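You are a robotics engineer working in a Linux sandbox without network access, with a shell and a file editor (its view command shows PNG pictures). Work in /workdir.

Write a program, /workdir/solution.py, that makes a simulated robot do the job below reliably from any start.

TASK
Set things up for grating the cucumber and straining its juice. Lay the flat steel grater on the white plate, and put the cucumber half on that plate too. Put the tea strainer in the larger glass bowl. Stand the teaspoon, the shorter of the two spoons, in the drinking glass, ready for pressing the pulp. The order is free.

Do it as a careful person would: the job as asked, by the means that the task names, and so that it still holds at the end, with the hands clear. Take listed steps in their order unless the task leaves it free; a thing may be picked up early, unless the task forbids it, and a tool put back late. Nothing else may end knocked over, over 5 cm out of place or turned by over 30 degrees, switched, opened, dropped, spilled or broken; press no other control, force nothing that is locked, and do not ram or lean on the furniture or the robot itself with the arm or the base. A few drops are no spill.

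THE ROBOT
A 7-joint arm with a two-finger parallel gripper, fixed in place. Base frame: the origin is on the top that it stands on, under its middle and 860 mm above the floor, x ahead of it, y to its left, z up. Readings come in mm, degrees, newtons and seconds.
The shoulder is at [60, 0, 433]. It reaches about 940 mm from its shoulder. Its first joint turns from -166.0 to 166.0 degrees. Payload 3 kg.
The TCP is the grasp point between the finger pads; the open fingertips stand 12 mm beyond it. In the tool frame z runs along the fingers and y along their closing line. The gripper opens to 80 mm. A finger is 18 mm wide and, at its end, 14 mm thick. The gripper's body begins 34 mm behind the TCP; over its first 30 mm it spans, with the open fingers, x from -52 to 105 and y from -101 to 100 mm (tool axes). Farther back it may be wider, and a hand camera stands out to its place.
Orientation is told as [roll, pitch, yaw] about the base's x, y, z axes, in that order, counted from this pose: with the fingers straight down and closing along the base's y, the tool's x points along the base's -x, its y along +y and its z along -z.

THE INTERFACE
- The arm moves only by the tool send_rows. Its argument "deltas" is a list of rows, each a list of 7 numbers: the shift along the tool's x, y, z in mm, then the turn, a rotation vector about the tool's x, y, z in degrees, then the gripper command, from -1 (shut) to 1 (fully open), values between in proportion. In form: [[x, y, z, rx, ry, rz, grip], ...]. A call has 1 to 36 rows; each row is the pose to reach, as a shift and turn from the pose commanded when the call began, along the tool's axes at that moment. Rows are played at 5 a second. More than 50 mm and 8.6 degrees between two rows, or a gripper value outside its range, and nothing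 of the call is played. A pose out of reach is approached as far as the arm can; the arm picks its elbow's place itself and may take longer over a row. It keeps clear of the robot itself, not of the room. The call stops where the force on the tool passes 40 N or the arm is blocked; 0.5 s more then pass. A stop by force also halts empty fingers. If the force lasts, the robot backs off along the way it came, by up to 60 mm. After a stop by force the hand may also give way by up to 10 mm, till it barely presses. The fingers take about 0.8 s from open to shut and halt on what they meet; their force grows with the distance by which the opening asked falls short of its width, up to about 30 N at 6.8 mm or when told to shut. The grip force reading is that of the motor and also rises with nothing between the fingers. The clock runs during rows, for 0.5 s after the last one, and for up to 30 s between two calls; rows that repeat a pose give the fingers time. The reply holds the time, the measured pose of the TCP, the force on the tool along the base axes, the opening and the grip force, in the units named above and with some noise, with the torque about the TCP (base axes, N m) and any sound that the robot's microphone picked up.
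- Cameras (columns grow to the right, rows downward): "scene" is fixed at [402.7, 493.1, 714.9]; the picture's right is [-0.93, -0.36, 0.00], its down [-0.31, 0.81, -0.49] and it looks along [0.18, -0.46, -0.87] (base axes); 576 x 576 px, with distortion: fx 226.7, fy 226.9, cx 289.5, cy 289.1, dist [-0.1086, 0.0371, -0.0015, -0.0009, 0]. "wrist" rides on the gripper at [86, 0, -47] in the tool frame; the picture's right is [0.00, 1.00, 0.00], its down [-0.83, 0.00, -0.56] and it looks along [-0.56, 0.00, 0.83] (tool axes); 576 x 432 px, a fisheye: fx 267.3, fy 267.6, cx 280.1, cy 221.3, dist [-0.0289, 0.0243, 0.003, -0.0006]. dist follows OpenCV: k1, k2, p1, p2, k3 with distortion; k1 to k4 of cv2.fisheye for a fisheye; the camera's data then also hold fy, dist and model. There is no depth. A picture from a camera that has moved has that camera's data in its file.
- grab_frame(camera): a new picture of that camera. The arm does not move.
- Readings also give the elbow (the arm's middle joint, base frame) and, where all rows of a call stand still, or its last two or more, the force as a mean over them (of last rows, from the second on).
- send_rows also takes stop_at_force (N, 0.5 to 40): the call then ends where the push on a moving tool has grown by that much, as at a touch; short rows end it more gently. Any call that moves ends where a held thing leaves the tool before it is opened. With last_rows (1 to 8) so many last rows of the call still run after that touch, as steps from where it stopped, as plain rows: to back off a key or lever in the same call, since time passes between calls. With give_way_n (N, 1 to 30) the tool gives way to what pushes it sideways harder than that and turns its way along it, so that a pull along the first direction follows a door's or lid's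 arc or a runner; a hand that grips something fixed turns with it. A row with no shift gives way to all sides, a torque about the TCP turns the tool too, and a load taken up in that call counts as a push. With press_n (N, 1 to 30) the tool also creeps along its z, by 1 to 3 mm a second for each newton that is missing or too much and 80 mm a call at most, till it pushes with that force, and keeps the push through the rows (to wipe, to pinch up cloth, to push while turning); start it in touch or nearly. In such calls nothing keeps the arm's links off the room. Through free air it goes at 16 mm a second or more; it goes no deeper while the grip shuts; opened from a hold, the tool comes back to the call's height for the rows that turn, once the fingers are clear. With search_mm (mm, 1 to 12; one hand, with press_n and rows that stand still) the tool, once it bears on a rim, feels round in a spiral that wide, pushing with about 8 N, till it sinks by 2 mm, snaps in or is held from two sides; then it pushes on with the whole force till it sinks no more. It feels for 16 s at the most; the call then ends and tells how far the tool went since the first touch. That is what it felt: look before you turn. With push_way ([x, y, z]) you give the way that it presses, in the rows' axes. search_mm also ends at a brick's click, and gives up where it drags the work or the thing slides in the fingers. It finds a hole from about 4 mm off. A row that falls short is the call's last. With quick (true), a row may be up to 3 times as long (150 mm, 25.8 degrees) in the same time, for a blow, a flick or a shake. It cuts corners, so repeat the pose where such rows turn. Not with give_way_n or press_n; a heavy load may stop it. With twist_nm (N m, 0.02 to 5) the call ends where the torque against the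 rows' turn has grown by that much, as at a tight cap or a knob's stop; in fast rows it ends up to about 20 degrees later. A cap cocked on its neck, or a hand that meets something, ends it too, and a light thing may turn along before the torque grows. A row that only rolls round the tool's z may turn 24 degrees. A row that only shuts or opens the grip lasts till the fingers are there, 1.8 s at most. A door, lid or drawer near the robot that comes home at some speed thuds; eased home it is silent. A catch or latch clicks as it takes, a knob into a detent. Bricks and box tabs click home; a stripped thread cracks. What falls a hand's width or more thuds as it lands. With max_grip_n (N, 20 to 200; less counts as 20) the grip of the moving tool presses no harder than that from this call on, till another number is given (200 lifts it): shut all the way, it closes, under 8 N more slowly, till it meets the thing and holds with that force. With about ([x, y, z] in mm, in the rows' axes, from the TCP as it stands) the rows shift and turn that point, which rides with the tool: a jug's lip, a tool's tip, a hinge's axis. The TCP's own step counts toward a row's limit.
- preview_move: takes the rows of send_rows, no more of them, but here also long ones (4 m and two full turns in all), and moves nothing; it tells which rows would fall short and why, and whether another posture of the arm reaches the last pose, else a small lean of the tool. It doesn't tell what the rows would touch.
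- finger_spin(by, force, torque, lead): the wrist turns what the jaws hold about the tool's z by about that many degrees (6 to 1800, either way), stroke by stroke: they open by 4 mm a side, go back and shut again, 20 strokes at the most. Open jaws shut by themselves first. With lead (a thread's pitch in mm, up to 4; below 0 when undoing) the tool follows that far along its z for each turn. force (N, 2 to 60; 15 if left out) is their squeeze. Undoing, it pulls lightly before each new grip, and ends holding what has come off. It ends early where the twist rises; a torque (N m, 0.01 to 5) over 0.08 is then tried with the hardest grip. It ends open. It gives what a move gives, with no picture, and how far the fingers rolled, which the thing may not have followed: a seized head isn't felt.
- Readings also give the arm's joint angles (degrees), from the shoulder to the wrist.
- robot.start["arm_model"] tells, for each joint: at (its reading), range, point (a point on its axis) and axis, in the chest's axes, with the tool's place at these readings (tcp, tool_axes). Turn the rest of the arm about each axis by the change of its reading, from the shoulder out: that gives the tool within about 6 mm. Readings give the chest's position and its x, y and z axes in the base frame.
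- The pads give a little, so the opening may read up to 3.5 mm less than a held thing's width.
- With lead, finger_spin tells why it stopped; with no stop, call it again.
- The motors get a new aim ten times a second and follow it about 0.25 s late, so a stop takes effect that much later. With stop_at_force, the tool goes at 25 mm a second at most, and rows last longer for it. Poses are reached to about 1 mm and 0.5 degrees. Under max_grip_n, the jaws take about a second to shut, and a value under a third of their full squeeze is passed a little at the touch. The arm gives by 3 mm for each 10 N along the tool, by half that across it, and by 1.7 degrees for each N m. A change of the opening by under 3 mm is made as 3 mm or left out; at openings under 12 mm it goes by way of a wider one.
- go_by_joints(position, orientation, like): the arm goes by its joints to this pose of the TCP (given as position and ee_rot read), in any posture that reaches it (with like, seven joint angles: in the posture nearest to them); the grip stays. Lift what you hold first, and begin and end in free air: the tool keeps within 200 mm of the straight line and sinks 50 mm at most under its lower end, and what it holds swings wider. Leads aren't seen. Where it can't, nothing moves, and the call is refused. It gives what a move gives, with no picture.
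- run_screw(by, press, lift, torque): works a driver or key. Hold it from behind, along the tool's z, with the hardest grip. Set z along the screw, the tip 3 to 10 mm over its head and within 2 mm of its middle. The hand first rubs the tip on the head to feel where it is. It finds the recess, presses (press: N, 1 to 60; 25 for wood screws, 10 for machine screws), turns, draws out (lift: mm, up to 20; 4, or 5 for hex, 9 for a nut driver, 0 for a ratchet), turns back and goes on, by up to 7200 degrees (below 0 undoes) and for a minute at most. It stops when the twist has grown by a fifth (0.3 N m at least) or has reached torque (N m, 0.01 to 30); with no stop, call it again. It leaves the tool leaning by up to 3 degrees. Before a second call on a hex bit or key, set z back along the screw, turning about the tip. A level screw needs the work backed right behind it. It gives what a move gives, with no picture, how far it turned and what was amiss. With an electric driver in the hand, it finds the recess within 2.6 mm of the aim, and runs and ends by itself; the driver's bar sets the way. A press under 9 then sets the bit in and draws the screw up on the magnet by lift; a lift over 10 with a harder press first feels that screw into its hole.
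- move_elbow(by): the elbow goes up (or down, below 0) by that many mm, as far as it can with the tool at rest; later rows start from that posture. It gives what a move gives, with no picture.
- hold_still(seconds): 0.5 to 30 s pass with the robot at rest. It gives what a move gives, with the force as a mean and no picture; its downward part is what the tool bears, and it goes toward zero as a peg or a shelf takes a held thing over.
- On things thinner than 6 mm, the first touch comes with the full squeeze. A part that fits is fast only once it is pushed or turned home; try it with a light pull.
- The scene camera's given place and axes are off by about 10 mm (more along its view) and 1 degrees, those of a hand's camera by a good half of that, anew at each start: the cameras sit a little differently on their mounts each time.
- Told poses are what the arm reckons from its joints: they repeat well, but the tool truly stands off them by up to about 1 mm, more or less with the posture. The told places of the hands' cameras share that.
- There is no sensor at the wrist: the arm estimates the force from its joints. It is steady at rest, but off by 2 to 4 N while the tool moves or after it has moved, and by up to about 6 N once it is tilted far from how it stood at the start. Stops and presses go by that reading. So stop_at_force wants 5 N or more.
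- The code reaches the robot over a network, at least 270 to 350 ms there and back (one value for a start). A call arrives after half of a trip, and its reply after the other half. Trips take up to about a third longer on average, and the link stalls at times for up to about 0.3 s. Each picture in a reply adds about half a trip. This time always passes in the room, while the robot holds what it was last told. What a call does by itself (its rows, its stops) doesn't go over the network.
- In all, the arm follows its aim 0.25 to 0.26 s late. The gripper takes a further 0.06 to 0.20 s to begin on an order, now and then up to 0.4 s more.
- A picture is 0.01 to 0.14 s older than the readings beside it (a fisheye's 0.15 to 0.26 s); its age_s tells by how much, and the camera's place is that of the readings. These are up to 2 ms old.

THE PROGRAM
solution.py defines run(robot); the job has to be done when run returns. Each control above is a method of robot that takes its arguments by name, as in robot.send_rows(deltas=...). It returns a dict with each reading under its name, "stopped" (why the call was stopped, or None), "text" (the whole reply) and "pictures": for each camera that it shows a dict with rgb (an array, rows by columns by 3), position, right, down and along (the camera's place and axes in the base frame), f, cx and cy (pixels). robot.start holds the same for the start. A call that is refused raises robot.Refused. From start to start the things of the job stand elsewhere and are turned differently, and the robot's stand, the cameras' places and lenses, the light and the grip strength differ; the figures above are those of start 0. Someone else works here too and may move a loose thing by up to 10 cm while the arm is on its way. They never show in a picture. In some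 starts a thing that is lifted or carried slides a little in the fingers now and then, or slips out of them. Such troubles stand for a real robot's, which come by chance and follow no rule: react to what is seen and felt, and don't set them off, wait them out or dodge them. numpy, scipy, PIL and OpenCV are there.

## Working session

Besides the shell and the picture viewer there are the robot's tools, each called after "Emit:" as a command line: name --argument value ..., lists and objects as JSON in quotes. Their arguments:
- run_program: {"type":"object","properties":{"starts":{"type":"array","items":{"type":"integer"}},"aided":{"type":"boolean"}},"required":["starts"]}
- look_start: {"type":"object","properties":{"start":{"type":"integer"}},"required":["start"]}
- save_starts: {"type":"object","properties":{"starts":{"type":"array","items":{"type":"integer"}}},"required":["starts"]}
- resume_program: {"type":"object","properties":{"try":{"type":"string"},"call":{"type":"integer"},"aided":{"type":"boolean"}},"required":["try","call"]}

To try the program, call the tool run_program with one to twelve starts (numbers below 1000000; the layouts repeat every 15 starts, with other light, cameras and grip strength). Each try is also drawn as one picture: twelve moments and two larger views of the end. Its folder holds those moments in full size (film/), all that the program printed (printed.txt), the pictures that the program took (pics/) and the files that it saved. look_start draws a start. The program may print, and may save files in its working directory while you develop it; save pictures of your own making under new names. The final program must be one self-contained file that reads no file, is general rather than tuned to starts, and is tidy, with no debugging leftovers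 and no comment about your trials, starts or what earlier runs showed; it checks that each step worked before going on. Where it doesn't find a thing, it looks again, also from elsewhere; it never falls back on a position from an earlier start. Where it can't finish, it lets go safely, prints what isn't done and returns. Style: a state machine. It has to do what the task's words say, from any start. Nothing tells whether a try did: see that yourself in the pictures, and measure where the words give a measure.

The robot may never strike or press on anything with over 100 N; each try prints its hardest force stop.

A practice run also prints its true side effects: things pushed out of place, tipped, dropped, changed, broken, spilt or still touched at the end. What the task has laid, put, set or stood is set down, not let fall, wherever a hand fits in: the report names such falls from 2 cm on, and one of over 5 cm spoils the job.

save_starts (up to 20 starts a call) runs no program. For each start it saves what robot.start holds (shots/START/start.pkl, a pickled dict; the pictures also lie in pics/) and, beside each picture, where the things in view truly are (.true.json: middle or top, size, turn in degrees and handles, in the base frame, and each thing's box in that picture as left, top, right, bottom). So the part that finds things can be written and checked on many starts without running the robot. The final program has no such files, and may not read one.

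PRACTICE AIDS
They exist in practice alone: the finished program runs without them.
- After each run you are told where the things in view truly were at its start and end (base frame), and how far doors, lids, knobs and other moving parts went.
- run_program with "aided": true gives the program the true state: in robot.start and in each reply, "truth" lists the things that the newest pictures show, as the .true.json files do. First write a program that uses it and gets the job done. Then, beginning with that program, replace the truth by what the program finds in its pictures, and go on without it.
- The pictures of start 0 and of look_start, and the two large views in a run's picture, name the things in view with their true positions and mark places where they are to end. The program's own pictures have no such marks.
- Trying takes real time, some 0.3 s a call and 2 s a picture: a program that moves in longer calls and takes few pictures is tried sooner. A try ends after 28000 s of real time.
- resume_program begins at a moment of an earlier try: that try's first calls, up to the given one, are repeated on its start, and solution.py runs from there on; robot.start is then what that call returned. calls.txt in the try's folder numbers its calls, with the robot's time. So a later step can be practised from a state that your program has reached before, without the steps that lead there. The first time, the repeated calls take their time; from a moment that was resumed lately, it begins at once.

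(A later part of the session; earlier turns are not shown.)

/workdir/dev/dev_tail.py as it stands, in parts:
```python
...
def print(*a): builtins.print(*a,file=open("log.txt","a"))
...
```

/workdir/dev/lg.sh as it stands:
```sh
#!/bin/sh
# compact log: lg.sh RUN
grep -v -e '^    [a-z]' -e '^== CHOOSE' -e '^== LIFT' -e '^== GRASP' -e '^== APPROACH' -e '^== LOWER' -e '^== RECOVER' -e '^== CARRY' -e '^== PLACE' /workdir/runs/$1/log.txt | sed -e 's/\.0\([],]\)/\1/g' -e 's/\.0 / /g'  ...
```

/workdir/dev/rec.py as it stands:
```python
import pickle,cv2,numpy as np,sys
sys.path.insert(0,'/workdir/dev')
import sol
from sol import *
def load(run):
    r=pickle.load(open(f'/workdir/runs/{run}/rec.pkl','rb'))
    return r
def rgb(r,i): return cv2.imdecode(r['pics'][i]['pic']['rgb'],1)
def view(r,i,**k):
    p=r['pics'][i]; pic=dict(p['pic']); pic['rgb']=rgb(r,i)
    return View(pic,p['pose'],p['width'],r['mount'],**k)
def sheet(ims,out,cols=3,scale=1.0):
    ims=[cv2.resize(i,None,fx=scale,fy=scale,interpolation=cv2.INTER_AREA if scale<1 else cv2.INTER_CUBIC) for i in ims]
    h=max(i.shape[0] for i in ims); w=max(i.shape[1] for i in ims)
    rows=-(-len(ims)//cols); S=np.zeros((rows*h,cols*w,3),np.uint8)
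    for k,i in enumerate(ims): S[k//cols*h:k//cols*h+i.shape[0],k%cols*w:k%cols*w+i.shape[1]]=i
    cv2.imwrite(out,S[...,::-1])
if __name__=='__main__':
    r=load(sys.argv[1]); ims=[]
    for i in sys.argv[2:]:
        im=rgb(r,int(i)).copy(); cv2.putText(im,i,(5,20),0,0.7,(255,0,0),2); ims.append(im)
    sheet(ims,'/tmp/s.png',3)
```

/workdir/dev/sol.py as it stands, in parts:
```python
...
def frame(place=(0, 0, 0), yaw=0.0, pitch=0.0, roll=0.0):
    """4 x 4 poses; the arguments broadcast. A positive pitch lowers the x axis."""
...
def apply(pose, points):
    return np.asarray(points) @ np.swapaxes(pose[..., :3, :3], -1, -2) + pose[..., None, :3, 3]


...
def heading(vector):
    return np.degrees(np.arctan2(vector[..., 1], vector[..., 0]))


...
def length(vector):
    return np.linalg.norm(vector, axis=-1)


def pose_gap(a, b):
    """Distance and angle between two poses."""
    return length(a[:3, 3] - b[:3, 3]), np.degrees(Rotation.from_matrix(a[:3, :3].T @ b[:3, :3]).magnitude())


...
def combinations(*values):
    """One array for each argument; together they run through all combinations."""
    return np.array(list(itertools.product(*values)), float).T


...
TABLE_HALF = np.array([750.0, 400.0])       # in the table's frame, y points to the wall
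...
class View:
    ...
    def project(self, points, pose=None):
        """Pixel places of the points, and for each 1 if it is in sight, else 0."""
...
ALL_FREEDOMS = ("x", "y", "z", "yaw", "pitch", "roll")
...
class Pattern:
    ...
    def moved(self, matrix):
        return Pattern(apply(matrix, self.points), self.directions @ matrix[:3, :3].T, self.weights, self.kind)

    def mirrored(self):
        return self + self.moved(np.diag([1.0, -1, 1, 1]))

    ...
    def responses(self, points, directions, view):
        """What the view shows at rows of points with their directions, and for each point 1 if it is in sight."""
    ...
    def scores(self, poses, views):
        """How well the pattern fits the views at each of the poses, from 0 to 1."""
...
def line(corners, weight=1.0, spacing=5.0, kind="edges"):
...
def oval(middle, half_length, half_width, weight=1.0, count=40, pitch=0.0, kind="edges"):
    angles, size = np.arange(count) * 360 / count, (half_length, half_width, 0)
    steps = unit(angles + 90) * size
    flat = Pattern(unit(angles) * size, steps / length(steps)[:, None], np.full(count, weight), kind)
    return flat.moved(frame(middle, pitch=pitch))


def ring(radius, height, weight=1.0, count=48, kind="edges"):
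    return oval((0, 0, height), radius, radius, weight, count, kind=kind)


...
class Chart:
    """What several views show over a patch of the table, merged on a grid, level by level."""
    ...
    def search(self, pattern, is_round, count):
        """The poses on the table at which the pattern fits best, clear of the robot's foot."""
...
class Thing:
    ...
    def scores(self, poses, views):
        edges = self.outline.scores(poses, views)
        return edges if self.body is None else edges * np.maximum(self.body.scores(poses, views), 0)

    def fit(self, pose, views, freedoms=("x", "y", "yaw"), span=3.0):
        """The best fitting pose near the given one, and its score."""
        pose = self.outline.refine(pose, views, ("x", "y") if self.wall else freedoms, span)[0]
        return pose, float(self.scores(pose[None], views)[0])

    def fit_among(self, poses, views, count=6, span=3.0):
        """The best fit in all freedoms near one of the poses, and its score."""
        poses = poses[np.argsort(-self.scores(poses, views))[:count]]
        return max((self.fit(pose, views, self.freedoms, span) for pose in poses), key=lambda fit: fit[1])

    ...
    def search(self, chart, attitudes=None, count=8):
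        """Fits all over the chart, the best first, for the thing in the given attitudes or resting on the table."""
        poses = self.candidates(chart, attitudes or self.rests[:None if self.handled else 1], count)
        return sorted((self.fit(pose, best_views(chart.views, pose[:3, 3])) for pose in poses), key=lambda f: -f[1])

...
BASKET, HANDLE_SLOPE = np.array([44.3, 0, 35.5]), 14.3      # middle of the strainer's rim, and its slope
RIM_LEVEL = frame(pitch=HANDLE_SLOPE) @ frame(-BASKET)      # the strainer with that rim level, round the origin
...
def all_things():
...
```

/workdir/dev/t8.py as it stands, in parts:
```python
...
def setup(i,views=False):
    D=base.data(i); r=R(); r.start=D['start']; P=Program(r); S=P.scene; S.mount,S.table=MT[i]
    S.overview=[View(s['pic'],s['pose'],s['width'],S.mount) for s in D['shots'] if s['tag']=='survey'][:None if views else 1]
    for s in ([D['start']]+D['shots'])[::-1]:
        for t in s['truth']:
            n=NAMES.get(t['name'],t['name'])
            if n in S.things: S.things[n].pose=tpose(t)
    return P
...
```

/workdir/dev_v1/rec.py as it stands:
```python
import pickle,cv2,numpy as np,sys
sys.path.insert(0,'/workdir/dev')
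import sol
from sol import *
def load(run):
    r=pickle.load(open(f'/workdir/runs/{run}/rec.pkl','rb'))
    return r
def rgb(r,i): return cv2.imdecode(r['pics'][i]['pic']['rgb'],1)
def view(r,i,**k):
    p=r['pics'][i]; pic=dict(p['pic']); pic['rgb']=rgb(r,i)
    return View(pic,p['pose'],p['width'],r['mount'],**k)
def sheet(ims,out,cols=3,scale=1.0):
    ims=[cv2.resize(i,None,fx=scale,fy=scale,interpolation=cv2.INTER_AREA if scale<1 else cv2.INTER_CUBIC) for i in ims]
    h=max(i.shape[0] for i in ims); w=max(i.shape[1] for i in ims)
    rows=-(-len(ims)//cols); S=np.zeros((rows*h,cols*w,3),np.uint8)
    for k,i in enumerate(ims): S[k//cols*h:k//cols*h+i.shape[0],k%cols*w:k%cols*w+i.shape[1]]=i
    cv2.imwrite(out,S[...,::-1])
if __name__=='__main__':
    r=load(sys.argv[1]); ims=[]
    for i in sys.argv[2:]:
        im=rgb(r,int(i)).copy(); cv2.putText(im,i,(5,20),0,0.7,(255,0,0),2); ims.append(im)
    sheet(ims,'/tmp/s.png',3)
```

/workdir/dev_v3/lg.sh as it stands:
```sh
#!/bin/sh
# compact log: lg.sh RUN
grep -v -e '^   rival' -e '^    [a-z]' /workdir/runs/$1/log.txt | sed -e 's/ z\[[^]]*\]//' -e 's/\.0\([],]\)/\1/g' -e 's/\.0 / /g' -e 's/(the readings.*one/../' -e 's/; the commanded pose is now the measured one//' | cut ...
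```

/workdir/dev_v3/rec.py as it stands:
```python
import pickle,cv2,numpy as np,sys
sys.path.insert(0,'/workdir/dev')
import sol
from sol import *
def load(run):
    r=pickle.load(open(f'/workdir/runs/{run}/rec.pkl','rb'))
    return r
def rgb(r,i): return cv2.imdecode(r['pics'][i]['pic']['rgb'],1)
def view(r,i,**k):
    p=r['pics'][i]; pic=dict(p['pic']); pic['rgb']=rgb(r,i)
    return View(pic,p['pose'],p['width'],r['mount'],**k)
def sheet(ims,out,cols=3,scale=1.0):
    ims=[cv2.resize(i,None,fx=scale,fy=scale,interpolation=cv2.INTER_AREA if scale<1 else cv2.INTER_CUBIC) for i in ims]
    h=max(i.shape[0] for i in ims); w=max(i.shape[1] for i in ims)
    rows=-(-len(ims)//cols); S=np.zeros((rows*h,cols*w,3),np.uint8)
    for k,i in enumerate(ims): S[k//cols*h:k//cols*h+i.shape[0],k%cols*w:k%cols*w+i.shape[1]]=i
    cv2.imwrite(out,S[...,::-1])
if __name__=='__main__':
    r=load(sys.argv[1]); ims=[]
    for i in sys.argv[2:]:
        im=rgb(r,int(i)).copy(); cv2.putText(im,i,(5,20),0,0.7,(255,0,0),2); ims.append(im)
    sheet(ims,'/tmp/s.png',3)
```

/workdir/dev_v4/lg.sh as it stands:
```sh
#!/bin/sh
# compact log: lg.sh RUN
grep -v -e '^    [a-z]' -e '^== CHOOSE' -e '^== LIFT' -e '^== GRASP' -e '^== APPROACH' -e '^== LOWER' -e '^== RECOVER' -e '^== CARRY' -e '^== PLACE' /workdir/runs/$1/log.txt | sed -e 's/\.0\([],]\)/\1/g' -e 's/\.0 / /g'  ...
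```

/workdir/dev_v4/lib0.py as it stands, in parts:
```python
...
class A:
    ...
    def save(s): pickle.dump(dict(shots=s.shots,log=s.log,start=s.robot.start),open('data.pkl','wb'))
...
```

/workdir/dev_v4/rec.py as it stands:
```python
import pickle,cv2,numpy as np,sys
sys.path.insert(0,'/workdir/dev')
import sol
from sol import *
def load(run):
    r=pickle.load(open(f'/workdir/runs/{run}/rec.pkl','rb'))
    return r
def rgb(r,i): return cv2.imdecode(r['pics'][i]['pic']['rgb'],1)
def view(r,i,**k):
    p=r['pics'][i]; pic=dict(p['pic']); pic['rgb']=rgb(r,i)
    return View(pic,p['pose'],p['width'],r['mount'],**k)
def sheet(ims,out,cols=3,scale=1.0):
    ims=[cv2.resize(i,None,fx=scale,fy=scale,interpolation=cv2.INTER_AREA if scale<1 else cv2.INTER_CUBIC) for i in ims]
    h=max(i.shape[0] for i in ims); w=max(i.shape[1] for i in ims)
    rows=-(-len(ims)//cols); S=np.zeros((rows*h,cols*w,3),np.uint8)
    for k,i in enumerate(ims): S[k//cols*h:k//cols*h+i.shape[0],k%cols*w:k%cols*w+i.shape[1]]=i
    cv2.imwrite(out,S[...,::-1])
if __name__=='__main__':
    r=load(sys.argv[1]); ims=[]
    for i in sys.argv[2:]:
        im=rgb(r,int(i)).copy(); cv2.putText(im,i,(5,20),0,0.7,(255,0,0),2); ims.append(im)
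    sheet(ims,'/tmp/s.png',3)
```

```bash
cd /workdir/dev; ./lg.sh 013_start36 | awk '/LOCATE tea strainer/{f=1} f' | grep -v -e 'propped' -e 'find large' -e 'placed tea s' | head -48 | cut -c1-200; echo; ./lg.sh 013_start38 | head -22 | cut -c1-200
```

```text
== LOCATE tea strainer call 240 t 549
 find tea strainer score 0.69 [317,-42,24] y132 t0 true [317,-42,24] y132 t0 err 0.4 pic 88 views 2
 plan 1.8 DELIVER [-10,0,22] 17 0 a15 b0 cam- [-56,20,30,165,-22,12,-136]
 track tea strainer score 0.67 seen 0.69 rival 0.67 at 1 [317,-41,24] y133 t0 true [317,-42,24] y132 t0 err 0.8 pic 89
 track tea strainer score 0.30 seen 0.69 rival 0.31 at 0 [318,-41,24] y131 t0 true [317,-42,24] y132 t0 err 1 pic 90
 down off [0.4,-0.2,-0.2] F [1,-0.5,-0.4] w 35 gf 0.1
 shut off [0.3,-0.2,-0.2] F [0.5,-0.7,-0.3] w 17.1 gf 26.3
 hold w 17.1 n 22 present 0.84 best 0.84 [0,0,0]  [324,-49,109] y133 t0 true [325,-50,109] y132 t0 err 1.5 pic 92
 placing 1 DELIVER [253,492,57] y-110 t33  tool tilt 18 way [[110,417,153],[110,417,134],[257,502,134],[257,502,60]] shows True
 route shrink 0 None
 route shrink 45 [[284,236,150],[146,439,180],[110,417,153]]
 !! go_by_joints call 264 practice drop [284,236,150] w 0.0
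CARRY: the tea strainer has slipped out
== LOCATE tea strainer call 266 t 602
 find tea strainer score 0.27 [319,186,28] y-133 t165 true [320,185,19] y-131 t170 err 1.3 pic 97 views 3
 find tea strainer score 0.16 [320,184,27] y-129 t167 true [320,185,19] y-131 t170 err 1.2 pic 100 views 3
 find tea strainer score 0.24 [229,-203,70] y69 t17 true [320,185,19] y-131 t170 err 398.3 pic 103 views 3
 find tea strainer score 0.09 [164,-132,19] y-174 t156 true [320,185,19] y-131 t170 err 353.4 pic 106 views 3
The tea strainer is not where it was thought to be.
== SURVEY tea strainer call 297 t 741
== LOCATE tea strainer call 323 t 805
 find tea strainer score 0.26 [318,185,27] y-137 t159 true [320,185,19] y-131 t170 err 2.5 pic 124 views 3
 find tea strainer score 0.18 [320,184,26] y-129 t168 true [320,185,19] y-131 t170 err 1.4 pic 127 views 3
 find tea strainer score 0.16 [889,300,0] y102 t149 true [320,185,19] y-131 t170 err 580.6 pic 130 views 3
 find tea strainer score 0.27 [970,309,17] y82 t154 true [320,185,19] y-131 t170 err 661.7 pic 133 views 3
The tea strainer is not where it was thought to be.
== SURVEY tea strainer call 355 t 967
== LOCATE tea strainer call 382 t 1034
 find tea strainer score 0.27 [830,296,3] y93 t155 true [320,185,19] y-131 t170 err 521.6 pic 151 views 3
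APPROACH: no way to take the tea strainer
== LOCATE tea strainer call 393 t 1073
 find tea strainer score 0.27 [983,340,0] y89 t156 true [320,185,19] y-131 t170 err 680.6 pic 156 views 3
The tea strainer is not where it was thought to be.
== SURVEY tea strainer call 404 t 1128
== LOCATE tea strainer call 431 t 1198
 find tea strainer score 0.26 [977,313,4] y92 t156 true [320,185,19] y-131 t170 err 669.3 pic 174 views 3
 find tea strainer score 0.20 [824,298,17] y97 t166 true [320,185,19] y-131 t170 err 516.7 pic 177 views 3
 find tea strainer score 0.29 [977,309,2] y90 t159 true [320,185,19] y-131 t170 err 668.5 pic 180 views 3
 find tea strainer score 0.23 [827,297,6] y104 t158 true [320,185,19] y-131 t170 err 518.9 pic 183 views 3
The tea strainer is not where it was thought to be.
== SURVEY tea strainer call 464 t 1377
== LOCATE teaspoon call 490 t 1444
 find drinking glass score 0.88 [459,514,0] true [458,514,46] err 0.6 pic 198 views 2
 find teaspoon score 0.57 [775,270,7] y84 t0 true [775,271,7] y84 t0 err 0.7 pic 200 views 2
 plan 3.7 DELIVER [-48,0,3] 7 0 a15 b-0 cam+ [15,60,0,77,22,40,94]
 track teaspoon score 0.59 seen 0.57 rival 0.58 at 1 [776,270,7] y84 t0 true [775,271,7] y84 t0 err 1.4 pic 201
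 track teaspoon score 0.43 seen 0.57 rival 0.43 at 1 [775,269,7] y86 t0 true [775,271,7] y84 t0 err 2.1 pic 202
 down off [-0.3,-0.1,1.5] F [-2,-1.1,3.1] w 23.9 gf 0.0

== ORIENT  call 0 t 0
 table [595,235,0] 0 1.49
== SURVEY  call 13 t 24
== LOCATE grater call 39 t 64
 find plate score 0.92 [554,323,0] true [557,322,11] err 3.4 pic 17 views 2
 find grater score 0.76 [876,-38,2] y56 t0 true [875,-39,2] y55 t0 err 0.9 pic 19 views 2
 plan 6.2 DELIVER [-100,0,2] 30 0 a0 b-0 cam- [-8,69,-1,58,1,53,-65]
 track grater score 0.62 seen 0.76 rival 0.62 at 3 [876,-41,2] y56 t0 true [875,-39,2] y55 t0 err 2 pic 20
 (truth: grater [875,-39,2] -> [967,-22,2] tilt 0 tcp [819,-123,96] )
 track grater score 0.00 seen 0.76 rival 0.00 at 93 [876,-40,2] y53 t0 true [967,-22,2] y50 t0 err 93.1 pic 21
GRASP: the grater has moved
== LOCATE grater call 57 t 119
 find plate score 0.94 [556,323,0] true [557,322,11] err 1.1 pic 23 views 2
 find grater score 0.63 [968,-22,2] y50 t0 true [967,-22,2] y50 t0 err 1.1 pic 25 views 2
 find grater score 0.70 [968,-21,2] y50 t0 true [967,-22,2] y50 t0 err 1.2 pic 27 views 2
APPROACH: no way to take the grater
== LOCATE grater call 71 t 145
 find plate score 0.94 [556,323,0] true [557,322,11] err 1.4 pic 29 views 2
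 find grater score 0.76 [968,-21,2] y50 t0 true [967,-22,2] y50 t0 err 1.5 pic 31 views 2
APPROACH: no way to take the grater
== LOCATE grater call 80 t 164
 find plate score 0.92 [554,323,0] true [557,322,11] err 3.4 pic 33 views 2
```

```bash
cd /workdir/dev; python rec.py 013_start36 95 96 97 98 151 156; grep -n -e 'propped tea' ../runs/013_start36/log.txt | head -8 | cut -c1-150
```

```text
194:   propped tea strainer score 0.27 (flat 0.18) [319, 186, 28] y-133 t165 true [320, 185, 19] y-131 t170 err 1.3 pic 97
195:   propped tea strainer score 0.27 (flat 0.27) [318, 186, 28] y-136 t162 true [320, 185, 19] y-131 t170 err 2.1 pic 97
197:   propped tea strainer score 0.16 (flat 0.09) [320, 184, 27] y-129 t167 true [320, 185, 19] y-131 t170 err 1.2 pic 100
198:   propped tea strainer score 0.19 (flat 0.16) [320, 184, 20] y-132 t168 true [320, 185, 19] y-131 t170 err 0.6 pic 100
200:   propped tea strainer score 0.06 (flat 0.06) [461, -117, -2] y-2 t163 true [320, 185, 19] y-131 t170 err 333.4 pic 103
201:   propped tea strainer score 0.24 (flat 0.06) [229, -203, 70] y69 t17 true [320, 185, 19] y-131 t170 err 398.3 pic 103
203:   propped tea strainer score 0.09 (flat 0.06) [164, -132, 19] y-174 t156 true [320, 185, 19] y-131 t170 err 353.4 pic 106
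204:   propped tea strainer score 0.08 (flat 0.09) [136, -114, 61] y-98 t163 true [320, 185, 19] y-131 t170 err 351.3 pic 106
```

View /tmp/s.png

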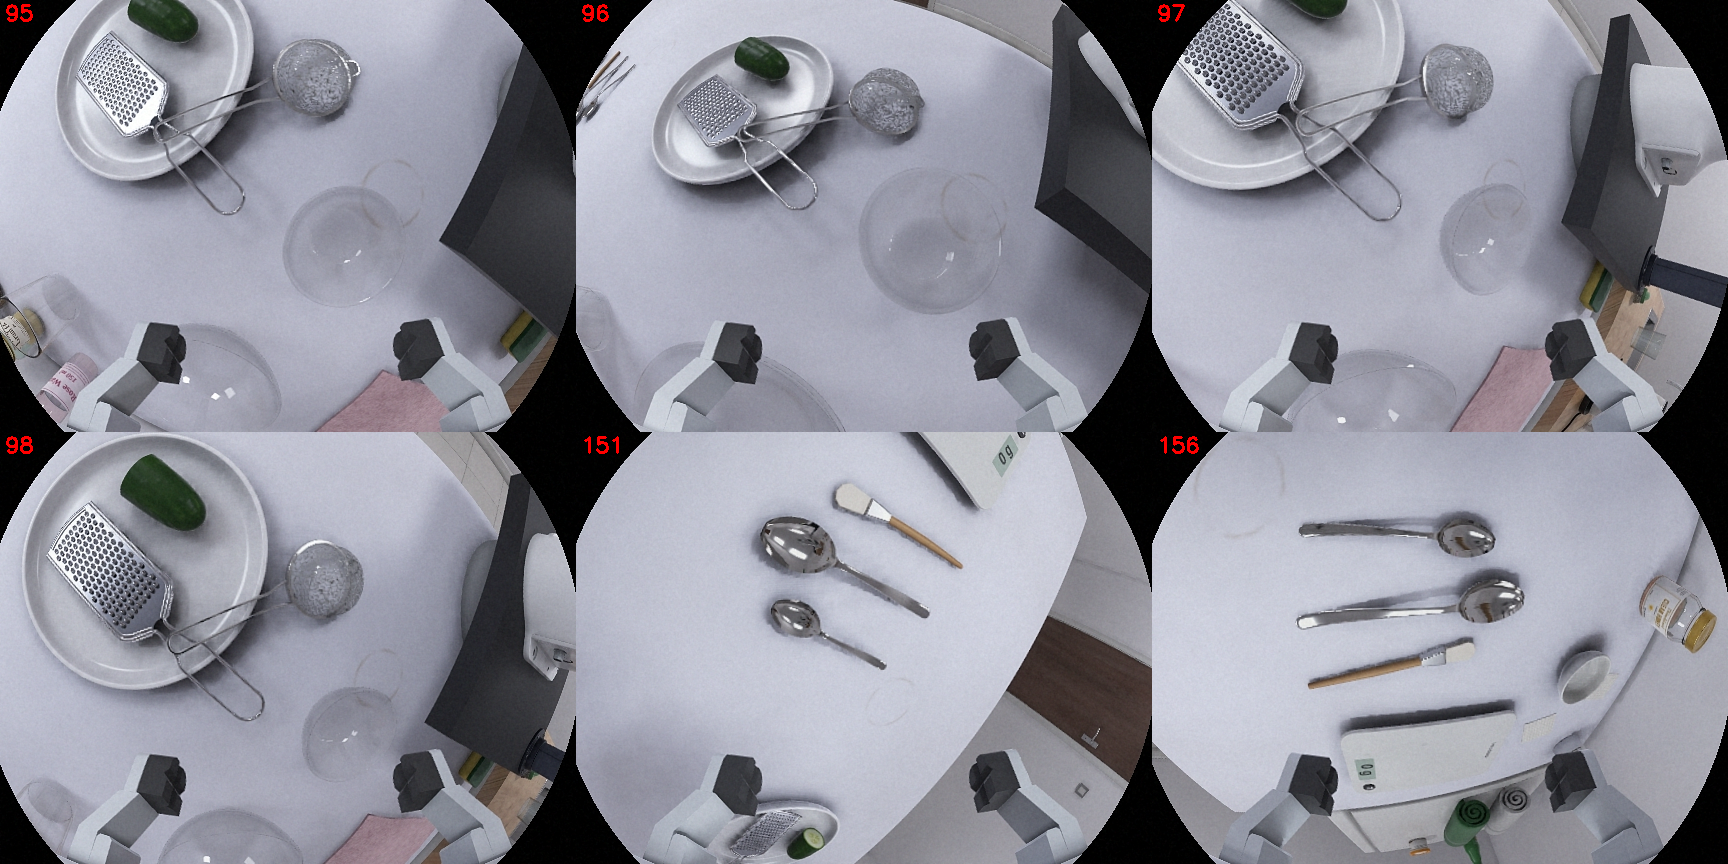

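```bash
cd /workdir/dev; cat > t27.py <<'E'
from rec import *
r=load('013_start36'); th=all_things()['tea strainer']; th.handled=True
F=[e for e in r['rec'] if e['what']=='find' and e['name']=='tea strainer']
ims=[]
for e in F[1:9]:
    V=[view(r,i) for i in range(e['pic']-e['n']+1,e['pic']+1)]; p=e['pose']
    print(e['pic'],np.round(p[:3,3]),'o %.2f b %.2f'%(th.outline.scores(p[None],V)[0],th.body.scores(p[None],V)[0]))
V=[view(r,i) for i in range(95,101)]
p,s=th.fit_among(np.array([F[1]['pose'],F[2]['pose']]),V); p,s=th.fit(p,V,ALL_FREEDOMS,2.0); print(s,np.round(p,2))
for v in V:
    pl=th.outline.moved(p); resp,seen=th.outline.responses(pl.points[None],pl.directions[None],v)
    n=len(pl.points)-40; print('wires %.2f rim %.2f body %.2f'%(resp[0,:n].mean(),resp[0,n:].mean(),th.body.scores(p[None],[v])[0]))
    sp=v.project(pl.points)[0]; c=sp.mean(); im=cv2.resize(v.rgb,None,fx=2.5,fy=2.5,interpolation=cv2.INTER_CUBIC)
    for q in sp: cv2.circle(im,(int(q.real*2.5+.75),int(q.imag*2.5+.75)),1,(255,0,0),-1)
    x0,y0=max(int(c.real*2.5)-270,0),max(int(c.imag*2.5)-170,0); ims.append(im[y0:y0+340,x0:x0+500])
sheet(ims,'/tmp/s.png',3)
E
python t27.py
```

```text
97 [321. 192.  51.] o 0.42 b 0.64
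100 [324. 188.  51.] o 0.39 b 0.41
103 [ 227. -196.   47.] o 0.77 b 0.31
106 [ 172. -138.   41.] o 0.26 b 0.33
124 [316. 194.  50.] o 0.44 b 0.60
127 [323. 187.  50.] o 0.41 b 0.43
130 [882. 291.  20.] o 0.38 b 0.41
133 [978. 302.  39.] o 0.44 b 0.62
0.19048215520375075 [[-6.2000e-01 -7.7000e-01 -1.5000e-01  3.2350e+02]
 [-7.6000e-01  6.3000e-01 -1.5000e-01  1.8755e+02]
 [ 2.1000e-01  2.0000e-02 -9.8000e-01  5.0220e+01]
 [ 0.0000e+00  0.0000e+00  0.0000e+00  1.0000e+00]]
wires 0.41 rim 0.45 body 0.54
wires 0.26 rim 0.29 body 0.43
wires 0.45 rim 0.39 body 0.64
wires 0.36 rim 0.55 body 0.43
wires 0.33 rim 0.41 body 0.48
wires 0.29 rim 0.52 body 0.32
```

View /tmp/s.png

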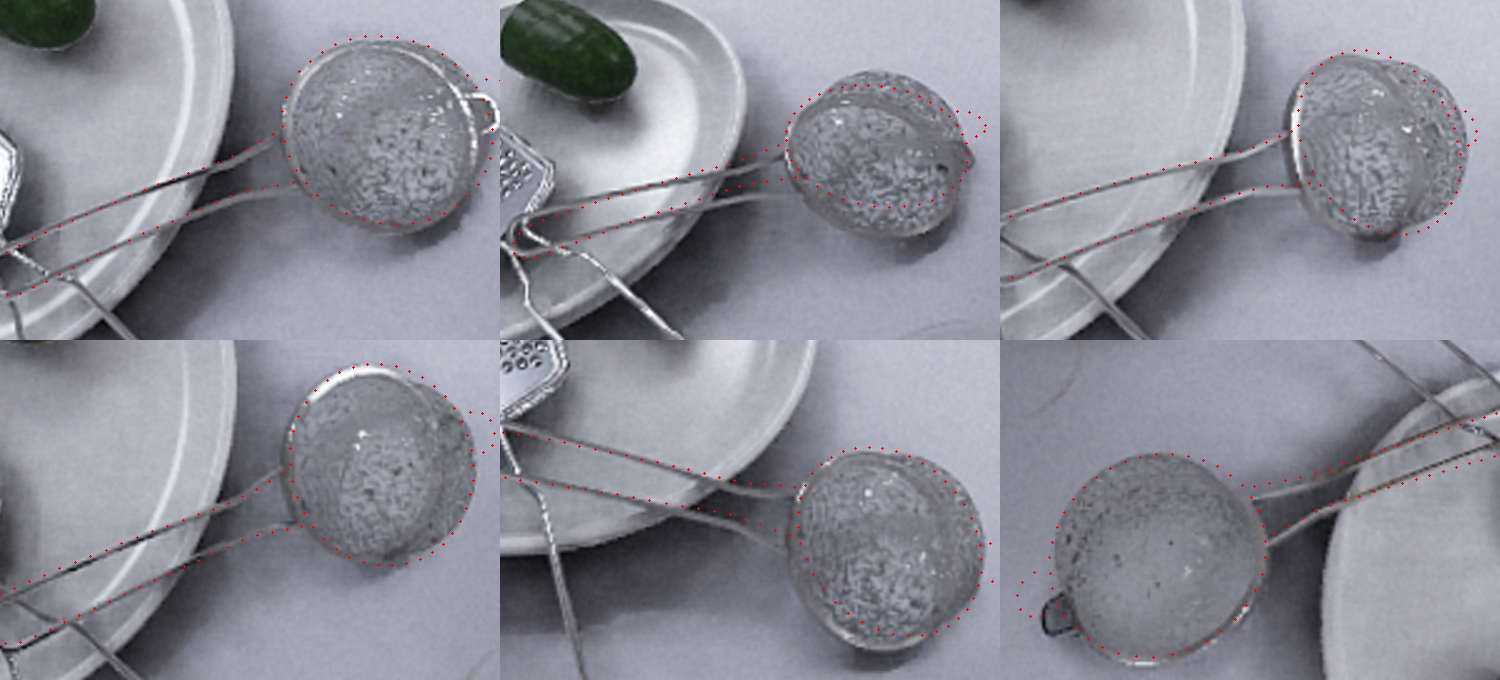

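```bash
cd /workdir/dev; cat > t27.py <<'E'
from rec import *
import time
r=load('013_start36'); th=all_things()['tea strainer']; th.handled=True
F=[e for e in r['rec'] if e['what']=='find' and e['name']=='tea strainer']
def d(p): 
    c=apply(p,[BASKET,(-92,0,0.8),(90,0,47)]); return f"{np.round(c).astype(int).tolist()} roll {np.degrees(np.arcsin(p[2,1])):.0f}"
for e in (F[1],F[2],F[5],F[6]):
    V=[view(r,i) for i in range(e['pic']-e['n']+1,e['pic']+1)]; p=e['pose']; t0=time.time()
    c=apply(p,[(0,0,24)])[0]; ab=frame(c,heading(p[:2,0]))
    x,y,z,pi,ro=combinations((-6,0,6),(-4,0,4),(-16,-8,0,8),(-16,-8,0,8,16),(-20,-10,0,10,20))
    P=ab@frame(np.column_stack([x,y,z]),0,pi,ro)@np.linalg.inv(ab)@p
    q,s=th.fit_among(P,V,8)
    print(e['pic'],'was',d(p),round(e['score'],2),'now',d(q),round(s,2),'o %.2f b %.2f'%(th.outline.scores(q[None],V)[0],th.body.scores(q[None],V)[0]),round(time.time()-t0,1))
ims=[]; V=[view(r,i) for i in range(95,101)]; p,s=th.fit(q,V,ALL_FREEDOMS,2.0); print(d(p),s)
for v in V:
    pl=th.outline.moved(p); sp=v.project(pl.points)[0]; c=sp.mean(); im=cv2.resize(v.rgb,None,fx=2.5,fy=2.5,interpolation=cv2.INTER_CUBIC)
    for q in sp: cv2.circle(im,(int(q.real*2.5+.75),int(q.imag*2.5+.75)),1,(255,0,0),-1)
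    x0,y0=max(int(c.real*2.5)-270,0),max(int(c.imag*2.5)-170,0); ims.append(im[y0:y0+340,x0:x0+500])
sheet(ims,'/tmp/s.png',3)
E
python t27.py
```

```text
97 was [[288, 151, 28], [382, 256, 28], [257, 116, 28]] roll -6 0.27 now [[288, 152, 27], [383, 256, 28], [256, 117, 27]] roll -12 0.27 o 0.43 b 0.64 2.2
100 was [[291, 148, 26], [380, 257, 30], [261, 112, 24]] roll 1 0.16 now [[292, 150, 13], [380, 257, 36], [262, 114, 5]] roll -10 0.19 o 0.46 b 0.41 2.2
124 was [[286, 152, 26], [382, 255, 29], [254, 118, 25]] roll -17 0.26 now [[286, 152, 26], [382, 255, 29], [254, 118, 25]] roll -16 0.26 o 0.44 b 0.60 2.3
127 was [[291, 148, 24], [380, 257, 30], [261, 112, 23]] roll 1 0.18 now [[292, 150, 13], [380, 257, 36], [262, 114, 5]] roll -11 0.18 o 0.45 b 0.40 1.9
[[292, 150, 13], [380, 257, 37], [263, 114, 5]] roll -12 0.21109244748512906
```

View /tmp/s.png

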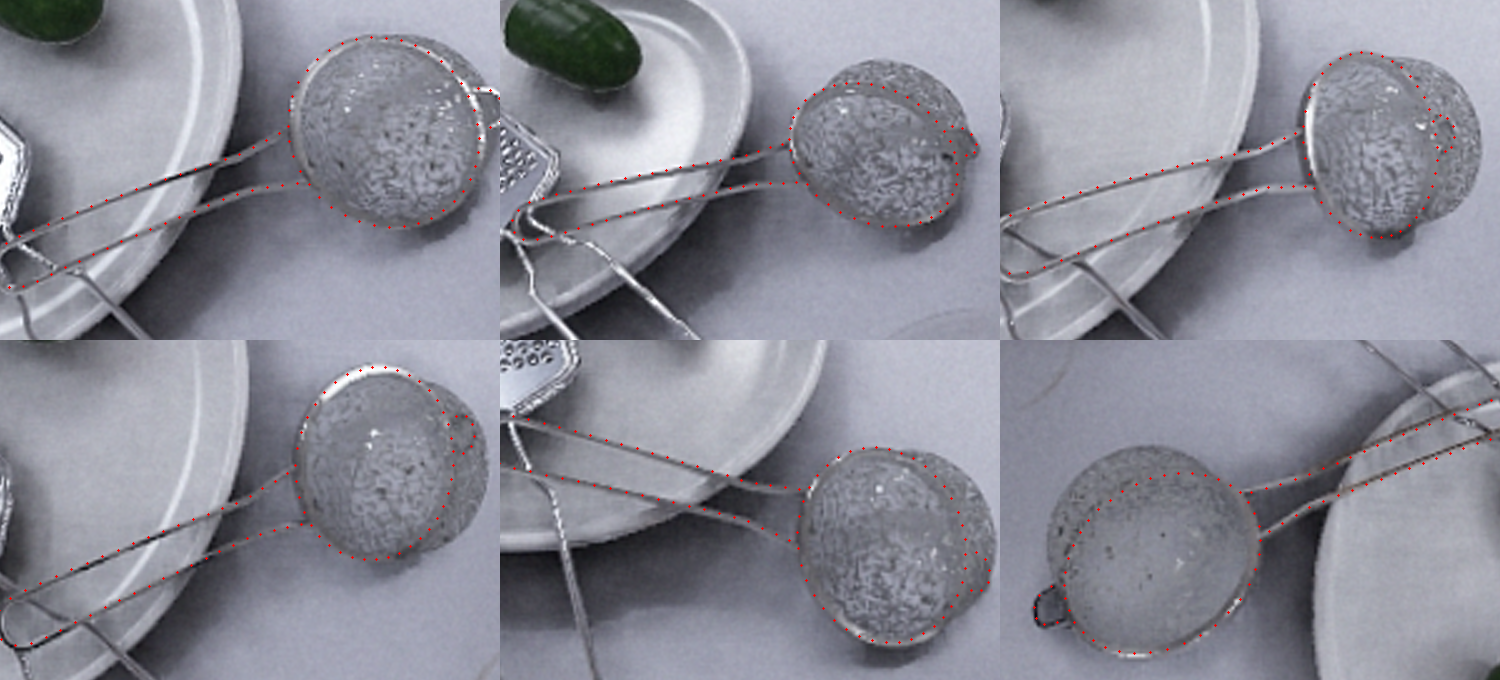

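```bash
cd /workdir/runs; for r in 011_* 012_* 013_*; do awk -v r=$r '/practice drop|left the tool/ && /!!/{d=($0 ~ /practice/)?"P":"R"; match($0,/\[[^]]*\]/); p=substr($0,RSTART,RLENGTH); w=1} w && /find (tea|grater|cucumber)/{sub(/^ *find /,""); print r, d, p, $0; w=0}' $r/log.txt; done | sed -e 's/, /,/g' -e 's/score //' -e 's/ pic.*//' -e 's/_start/ /' | cut -c1-140
```

```text
011 16 R [403.3,-61.4,81.9] tea strainer [386.8,-59.4,0.0] 0.0 0.72 true [385.0,-60.0,24.0] yaw 1.0 tilt 3 z[-2.0,49.0] err 1.9
011 17 R [467.9,-428.0,52.3] grater [447.4,-455.8,0.0] 52.7 0.69 true [448.0,-457.0,2.0] yaw -38.0 tilt 0 z[-1.0,5.0] err 1.3
011 17 R [406.4,-269.8,105.4] grater [359.2,-280.9,0.0] 52.8 0.21 true [355.0,-280.0,20.0] yaw -41.0 tilt 6 z[4.0,36.0] err 4.3
011 20 R [192.9,-497.7,64.6] grater [133.2,-458.2,0.0] -44.9 0.18 true [132.0,-456.0,19.0] yaw -136.0 tilt 5 z[4.0,34.0] err 2.5
011 20 R [389.5,-505.2,158.4] teaspoon [379.8,-434.7,0.0] -136.4 0.23 true [381.0,-435.0,8.0] yaw -130.0 tilt 176 z[-3.0,19.0] err 1.2
012 30 P [487,292,97] grater 0.59 [503,260,19] y121 t6 true [505,259,19] y120 t5 err 1.8
012 30 P [422,252,90] cucumber half 0.82 [427,258,19] y-113 t0 true [424,258,25] y-110 t3 err 3.2
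012 30 P [268,443,163] tea strainer 0.46 [401,470,24] y-82 t0 true [400,468,24] y-81 t3 err 1.9
012 30 P [814,133,126] teaspoon 0.58 [848,106,8] y-64 t176 true [849,105,8] y-63 t176 err 1.5
012 31 P [668,86,164] grater 0.80 [741,125,2] y164 t0 true [741,125,2] y164 t0 err 0.4
012 31 P [451,265,74] cucumber half 0.95 [448,273,29] y-60 t0 true [447,272,25] y-59 t8 err 1.2
012 31 P [80,421,170] tea strainer 0.54 [86,418,24] y129 t0 true [85,418,24] y130 t6 err 0.6
012 31 P [693,442,164] teaspoon 0.41 [675,483,7] y158 t0 true [674,482,7] y160 t18 err 0.9
012 32 P [480,-310,86] grater 0.37 [417,-333,12] y15 t16 true [413,-336,15] y14 t24 err 4.7
012 32 P [370,-236,99] cucumber half 0.85 [378,-230,37] y-140 t0 true [380,-228,34] y-143 t8 err 2.3
012 32 P [336,-108,149] tea strainer 0.52 [310,-21,24] y-76 t0 true [310,-22,24] y-76 t3 err 0.7
012 32 R [315,-21,95] tea strainer 0.53 [293,-11,24] y-74 t0 true [293,-12,24] y-73 t3 err 0.9
012 32 P [586,-351,145] teaspoon 0.56 [627,-376,8] y38 t176 true [629,-377,8] y37 t176 err 1.9
012 33 P [694,68,112] grater 0.71 [727,81,12] y-150 t7 true [730,82,10] y-150 t7 err 3.0
012 33 P [544,69,102] cucumber half 0.93 [546,72,19] y-99 t0 true [545,75,19] y-100 t3 err 3.5
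012 33 P [219,404,121] teaspoon 0.54 [706,105,7] y99 t0 true [706,106,7] y99 t0 err 1.4
012 33 P [703,216,160] teaspoon 0.60 [680,252,7] y111 t0 true [681,252,7] y111 t0 err 1.2
012 34 P [574,-368,87] grater 0.74 [542,-385,2] y-1 t0 true [543,-387,2] y-1 t0 err 2.0
012 34 P [441,-35,98] cucumber half 0.85 [445,-48,19] y102 t0 true [444,-47,25] y100 t6 err 1.1
012 34 R [402,-207,118] tea strainer 0.42 [344,-167,32] y-79 t10 true [345,-166,30] y-79 t9 err 1.1
012 34 P [509,-394,112] tea strainer 0.77 [497,-349,24] y-77 t0 true [496,-349,24] y-76 t3 err 0.6
012 34 R [621,-311,86] teaspoon 0.47 [609,-283,7] y110 t0 true [610,-284,7] y111 t0 err 1.6
012 34 P [717,-263,128] teaspoon 0.72 [714,-280,7] y-90 t0 true [714,-281,7] y-90 t0 err 0.9
013 31 P [483,277,195] grater 0.61 [500,224,28] y126 t10 true [500,222,29] y126 t10 err 1.5
013 31 P [332,188,63] cucumber half 0.86 [334,162,19] y-85 t0 true [332,165,19] y-83 t3 err 3.1
013 31 P [27,416,143] tea strainer 0.56 [33,381,26] y57 t21 true [32,382,26] y57 t20 err 0.9
013 35 R [10,-800,63] grater 0.62 [15,-868,2] y95 t0 true [16,-871,2] y96 t0 err 2.7
013 35 R [119,-763,162] grater 0.59 [76,-693,27] y15 t12 true [74,-694,25] y-166 t169 err 2.5
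013 35 R [277,-617,81] grater 0.55 [244,-644,2] y43 t0 true [243,-646,2] y-136 t180 err 2.1
013 35 P [28,-435,93] grater 0.67 [19,-468,2] y74 t0 true [19,-470,2] y-105 t180 err 1.9
013 35 P [307,-529,130] cucumber half 0.79 [364,-557,19] y-53 t0 true [365,-557,19] y-54 t108 err 1.5
013 35 P [420,-225,133] teaspoon 0.67 [170,-746,7] y-136 t0 true [170,-747,7] y-135 t18 err 1.5
013 35 P [434,-509,206] cucumber half 0.86 [276,-578,19] y-82 t0 true [278,-581,19] y-82 t144 err 3.7
013 36 P [540,270,53] grater 0.49 [541,303,14] y-63 t16 true [541,306,14] y-62 t23 err 2.6
013 36 R [504,394,69] grater 0.36 [540,305,12] y-66 t16 true [541,309,14] y-63 t23 err 4.4
013 36 P [437,53,64] cucumber half 0.95 [427,60,19] y-35 t0 true [428,60,19] y-36 t3 err 1.6
013 36 P [284,236,150] tea strainer 0.27 [319,186,28] y-133 t165 true [320,185,19] y-131 t170 err 1.3
013 36 P [434,529,211] tea strainer 0.27 [977,312,3] y92 t155 true [320,185,19] y-131 t170 err 669.2
013 37 R [699,20,70] grater 0.60 [699,-16,2] y92 t0 true [700,-18,2] y91 t0 err 2.2
013 37 P [729,58,140] grater 0.73 [727,23,2] y90 t0 true [730,22,2] y90 t0 err 3.0
013 37 R [730,58,94] grater 0.74 [726,22,2] y89 t0 true [728,20,2] y89 t0 err 2.9
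013 37 P [571,-2,65] cucumber half 0.94 [564,-14,19] y55 t0 true [565,-12,19] y58 t3 err 2.4
013 37 P [203,413,153] tea strainer 0.72 [159,376,24] y42 t0 true [159,375,24] y41 t3 err 1.3
013 37 P [645,485,215] teaspoon 0.05 [655,455,82] y-102 t14 true [638,464,71] y-120 t83 err 19.7
013 38 P [638,69,79] cucumber half 0.89 [648,61,19] y135 t0 true [645,62,19] y138 t3 err 3.3
013 38 P [397,246,152] tea strainer 0.46 [375,223,53] y-140 t26 true [376,223,51] y-140 t25 err 0.9
013 38 R [839,195,77] teaspoon 0.51 [862,198,7] y176 t0 true [861,198,7] y177 t18 err 1.2
```

```bash
cd /workdir/dev; ./lg.sh 013_start37 | awk '/LOCATE teaspoon/{f=1} f' | head -24 | cut -c1-190; tail -5 ../runs/013_start37/log.txt; for s in 31 35 37 38; do grep -e 'truth:' ../runs/013_start$s/log.txt | grep -e plate -e bowl -e glass -e tablespoon -e brush| sed -e 's/, /,/g' | head -8; done
```

```text
== LOCATE teaspoon call 294 t 583
 find drinking glass score 0.79 [615,468,0] true [615,467,46] err 1 pic 100 views 2
 find teaspoon score 0.71 [827,2,7] y83 t0 true [828,2,7] y83 t0 err 1 pic 102 views 2
 plan 3.6 DELIVER [-48,0,3] 7 0 a25 b-0 cam+ [-13,69,6,58,24,56,72]
 track teaspoon score 0.66 seen 0.71 rival 0.66 at 1 [826,1,7] y84 t0 true [828,2,7] y83 t0 err 1.8 pic 103
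 track teaspoon score 0.65 seen 0.71 rival 0.64 at 1 [826,1,7] y84 t0 true [828,2,7] y83 t0 err 1.9 pic 104
 down off [0.5,-0.1,1.4] F [-2.5,-0.7,-0.2] w 24.4 gf 0.1
 shut off [0.3,-0.1,1.5] F [-3.7,-0.1,-0.8] w 8.1 gf 31.7
 hold w 8.1 n 41 present 0.73 best 0.73 [0,0,0]  [824,-18,91] y84 t0 true [826,-17,91] y83 t3 err 2.2 pic 106
 placing 0.9 DELIVER [626,474,72] y-150 t61  tool tilt 36 way [[586,388,226],[586,388,212],[641,483,212],[641,483,118]] shows True
 route shrink 0 [[760,49,238],[586,388,226]]
 hold w 8.1 n 41 present 0.28 best 0.59 [6,0,-10] SLID [575,380,174] y-150 t71 true [575,382,177] y-152 t67 err 2 pic 107
The teaspoon has slid in the fingers.
 placing 0.4 DELIVER [626,474,72] y-150 t61  tool tilt 26 way [[591,391,231],[591,391,215],[646,486,215],[646,486,121]] shows True
 route shrink 0 [[591,391,231]]
 hold w 8.1 n 41 present 0.61 best 0.61 [6,0,-10]  [571,379,182] y-150 t61 true [572,381,185] y-151 t57 err 1.9 pic 108
 track drinking glass score 0.52 seen 0.79 rival 0.52 at 2 [615,466,0] true [615,467,46] err 0.7 pic 108
 !! send_rows call 325 practice drop [645,485,215] w 0.0
LOWER: the teaspoon has slipped out
== LOCATE teaspoon call 328 t 653
 find drinking glass score 0.78 [614,466,0] true [615,467,46] err 1.3 pic 110 views 2
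 placed teaspoon score 0.91 met True [625,470,69] y-155 t136 true [627,472,67] y-155 t53 err 2.4 pic 110
 plan 9.7 PARK [-48,0,3] 7 0 a150 b29 cam+ [28,48,8,88,41,34,-67]
 track teaspoon score 0.14 seen 0.26 rival 0.03 at 43 [627,470,69] y-154 t136 true [627,472,67] y-155 t53 err 2.1 pic 111
== FINISH tea strainer call 697 t 1802 real 1760 MB 367
Done: lay the grater on the plate
Done: put the cucumber half on the plate
Done: put the tea strainer in the larger bowl
Not done: stand the teaspoon in the glass
   (truth: drinking glass [418,-532,46] -> [399,-546,46] tilt 0 tcp [420,-528,191] )
   (truth: drinking glass [401,-546,46] -> [405,-541,48] tilt 4 tcp [398,-496,152] )
   (truth: drinking glass [615,467,46] -> [618,459,46] tilt 0 tcp [655,484,106] )
```

```bash
cd /workdir/dev; cat > t28.py <<'E'
from rec import *
r=load('013_start36'); th=all_things()['tea strainer']; th.handled=True
F=[e for e in r['rec'] if e['what']=='find' and e['name']=='tea strainer']
V=[view(r,i) for i in range(98,101)]; p=F[2]['pose']
c=apply(p,[(0,0,24)])[0]; ab=frame(c,heading(p[:2,0]))
x,y,z,pi,ro=combinations((-6,0,6),(-4,0,4),(-16,-8,0,8),(-16,-8,0,8,16),(-20,-10,0,10,20))
q,s=th.fit_among(ab@frame(np.column_stack([x,y,z]),0,pi,ro)@np.linalg.inv(ab)@p,V,8)
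V=[view(r,i) for i in [*range(95,101),*range(122,128)]]; q,s=th.fit(q,V,ALL_FREEDOMS,2.0); np.save('/tmp/q36.npy',q)
print('     ',*[f'{r_:4d}' for r_ in range(18,37,2)])
for d in range(14,40,2):
    print(f'{d:4d} ',*['%.2f'%ring(r_,-d).moved(np.linalg.inv(RIM_LEVEL)).scores(q[None],V)[0] for r_ in range(18,37,2)])
E
python t28.py
```

```text
        18   20   22   24   26   28   30   32   34   36
  14  0.03 0.05 0.04 0.05 0.06 0.05 0.10 0.19 0.25 0.29
  16  0.02 0.03 0.05 0.05 0.07 0.06 0.13 0.23 0.28 0.29
  18  0.03 0.01 0.04 0.06 0.06 0.08 0.19 0.32 0.30 0.25
  20  0.02 0.02 0.04 0.06 0.06 0.13 0.30 0.37 0.26 0.16
  22  0.02 0.02 0.03 0.06 0.07 0.26 0.42 0.31 0.17 0.07
  24  0.01 0.03 0.04 0.05 0.19 0.40 0.41 0.19 0.06 0.03
  26  0.02 0.03 0.04 0.14 0.35 0.43 0.26 0.06 0.03 0.02
  28  0.04 0.04 0.11 0.31 0.40 0.33 0.08 0.04 0.02 0.01
  30  0.04 0.13 0.26 0.35 0.36 0.11 0.04 0.02 0.01 -0.00
  32  0.12 0.25 0.33 0.30 0.17 0.07 0.01 0.02 0.01 -0.00
  34  0.23 0.30 0.29 0.16 0.10 0.04 -0.01 0.00 0.00 -0.00
  36  0.27 0.26 0.18 0.12 0.07 0.02 -0.01 -0.01 -0.01 -0.00
  38  0.23 0.17 0.11 0.07 0.04 -0.00 -0.01 -0.01 -0.01 -0.01
```

```bash
cd /workdir/dev; cat > t29.py <<'E'
from rec import *
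import glob,os
base=all_things()['tea strainer']; IR=np.linalg.inv(RIM_LEVEL)
def lifted(c): return [(x,y,24.2+0.255*x) for x,y in c]
o2=base.outline+ring(28,-26,0.8,32).moved(IR)
b2=(line(lifted([(-88,7),(11,7)]),1,9,'busy')+line(lifted([(-104,0),(-92,21),(-8,21)]),-0.8,9)).mirrored()+(ring(20,-12,1,16,'busy')+ring(8,-12,1,6,'busy')+oval((0,0,-13),52,52,-0.8,24,kind='busy')).moved(IR)
vs={'old':base,'o2':replace(base,outline=o2),'o2b2':replace(base,outline=o2,body=b2)}
q36=np.load('/tmp/q36.npy'); T={k:[] for k in vs}; Fa={k:[] for k in vs}; O={k:[] for k in vs}
for run in sorted(glob.glob('../runs/01[23]_*')):
    r=load(os.path.basename(run))
    for e in r['rec']:
        if e['what']!='find' or e['name']!='tea strainer': continue
        V=[view(r,i) for i in range(e['pic']-e['n']+1,e['pic']+1)]
        tr=[t for t in r['pics'][e['pic']]['truth'] if t['name']=='tea strainer']; c=apply(e['pose'],[(0,0,24)])[0]
        true=bool(tr) and length(c[:2]-tr[0]['centre'][:2])<12; over=true and run.endswith('36') and e['pic']>95
        for k,th in vs.items():
            s=th.fit(q36 if over else e['pose'],V,ALL_FREEDOMS,2.0)[1]
            (O if over else T if true else Fa)[k].append(s)
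for k in vs: print(k,'true',np.round(np.percentile(T[k],[0,10,50,90]),2),len(T[k]),'over',np.round(O[k],2),'false',np.round(np.sort(Fa[k])[::-1][:10],2))
E
python t29.py
```

```text
old true [0.37 0.47 0.72 0.83] 28 over [0.24 0.18 0.24 0.18] false [0.29 0.29 0.29 0.29 0.29 0.29 0.29 0.28 0.28 0.28]
o2 true [0.3  0.38 0.58 0.68] 28 over [0.23 0.19 0.22 0.18] false [0.25 0.24 0.23 0.22 0.22 0.22 0.22 0.22 0.22 0.22]
o2b2 true [0.28 0.34 0.54 0.64] 28 over [0.26 0.23 0.25 0.23] false [0.27 0.23 0.22 0.22 0.22 0.21 0.21 0.21 0.21 0.21]
```

```bash
cd /workdir/dev; cat > t30.py <<'E'
from t8 import *
for i in map(int,sys.argv[1:]):
    P=setup(i,True); S=P.scene; ch=Chart(S.overview,S.table,TABLE_HALF+20); out=[]
    for n in ('tea strainer','teaspoon','grater'):
        th=S.things[n]; f=th.search(ch); ok=[pose_gap(p,th.pose)[0]<15 for p,s in f]
        out.append(f"{n[:6]} {max([s for (p,s),o in zip(f,ok) if o],default=0):.2f}/{max([s for (p,s),o in zip(f,ok) if not o],default=0):.2f}")
    print(i,*out,flush=True)
E
timeout 500 python t30.py 0 1 2 3 4 5 6 7 > /tmp/a.txt 2>&1 & timeout 500 python t30.py 8 9 10 11 12 13 14 > /tmp/b.txt 2>&1; wait; cat /tmp/a.txt /tmp/b.txt
```

```text
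0 tea st 0.33/0.03 teaspo 0.30/0.00 grater 0.58/0.19
1 tea st 0.29/0.24 teaspo 0.39/0.08 grater 0.42/0.23
2 tea st 0.36/0.25 teaspo 0.40/0.09 grater 0.60/0.26
3 tea st 0.62/0.14 teaspo 0.43/0.01 grater 0.50/0.25
4 tea st 0.52/0.24 teaspo 0.43/0.08 grater 0.62/0.28
5 tea st 0.47/0.23 teaspo 0.42/0.07 grater 0.49/0.25
6 tea st 0.45/0.23 teaspo 0.34/0.03 grater 0.48/0.21
7 tea st 0.44/0.20 teaspo 0.34/0.15 grater 0.46/0.24
8 tea st 0.51/0.20 teaspo 0.39/0.07 grater 0.56/0.20
9 tea st 0.53/0.20 teaspo 0.63/0.00 grater 0.65/0.29
10 tea st 0.19/0.25 teaspo 0.41/0.06 grater 0.37/0.17
11 tea st 0.47/0.21 teaspo 0.49/0.08 grater 0.43/0.03
12 tea st 0.46/0.22 teaspo 0.29/0.06 grater 0.48/0.20
13 tea st 0.43/0.22 teaspo 0.55/0.00 grater 0.43/0.22
14 tea st 0.44/0.13 teaspo 0.52/0.10 grater 0.47/0.23
```

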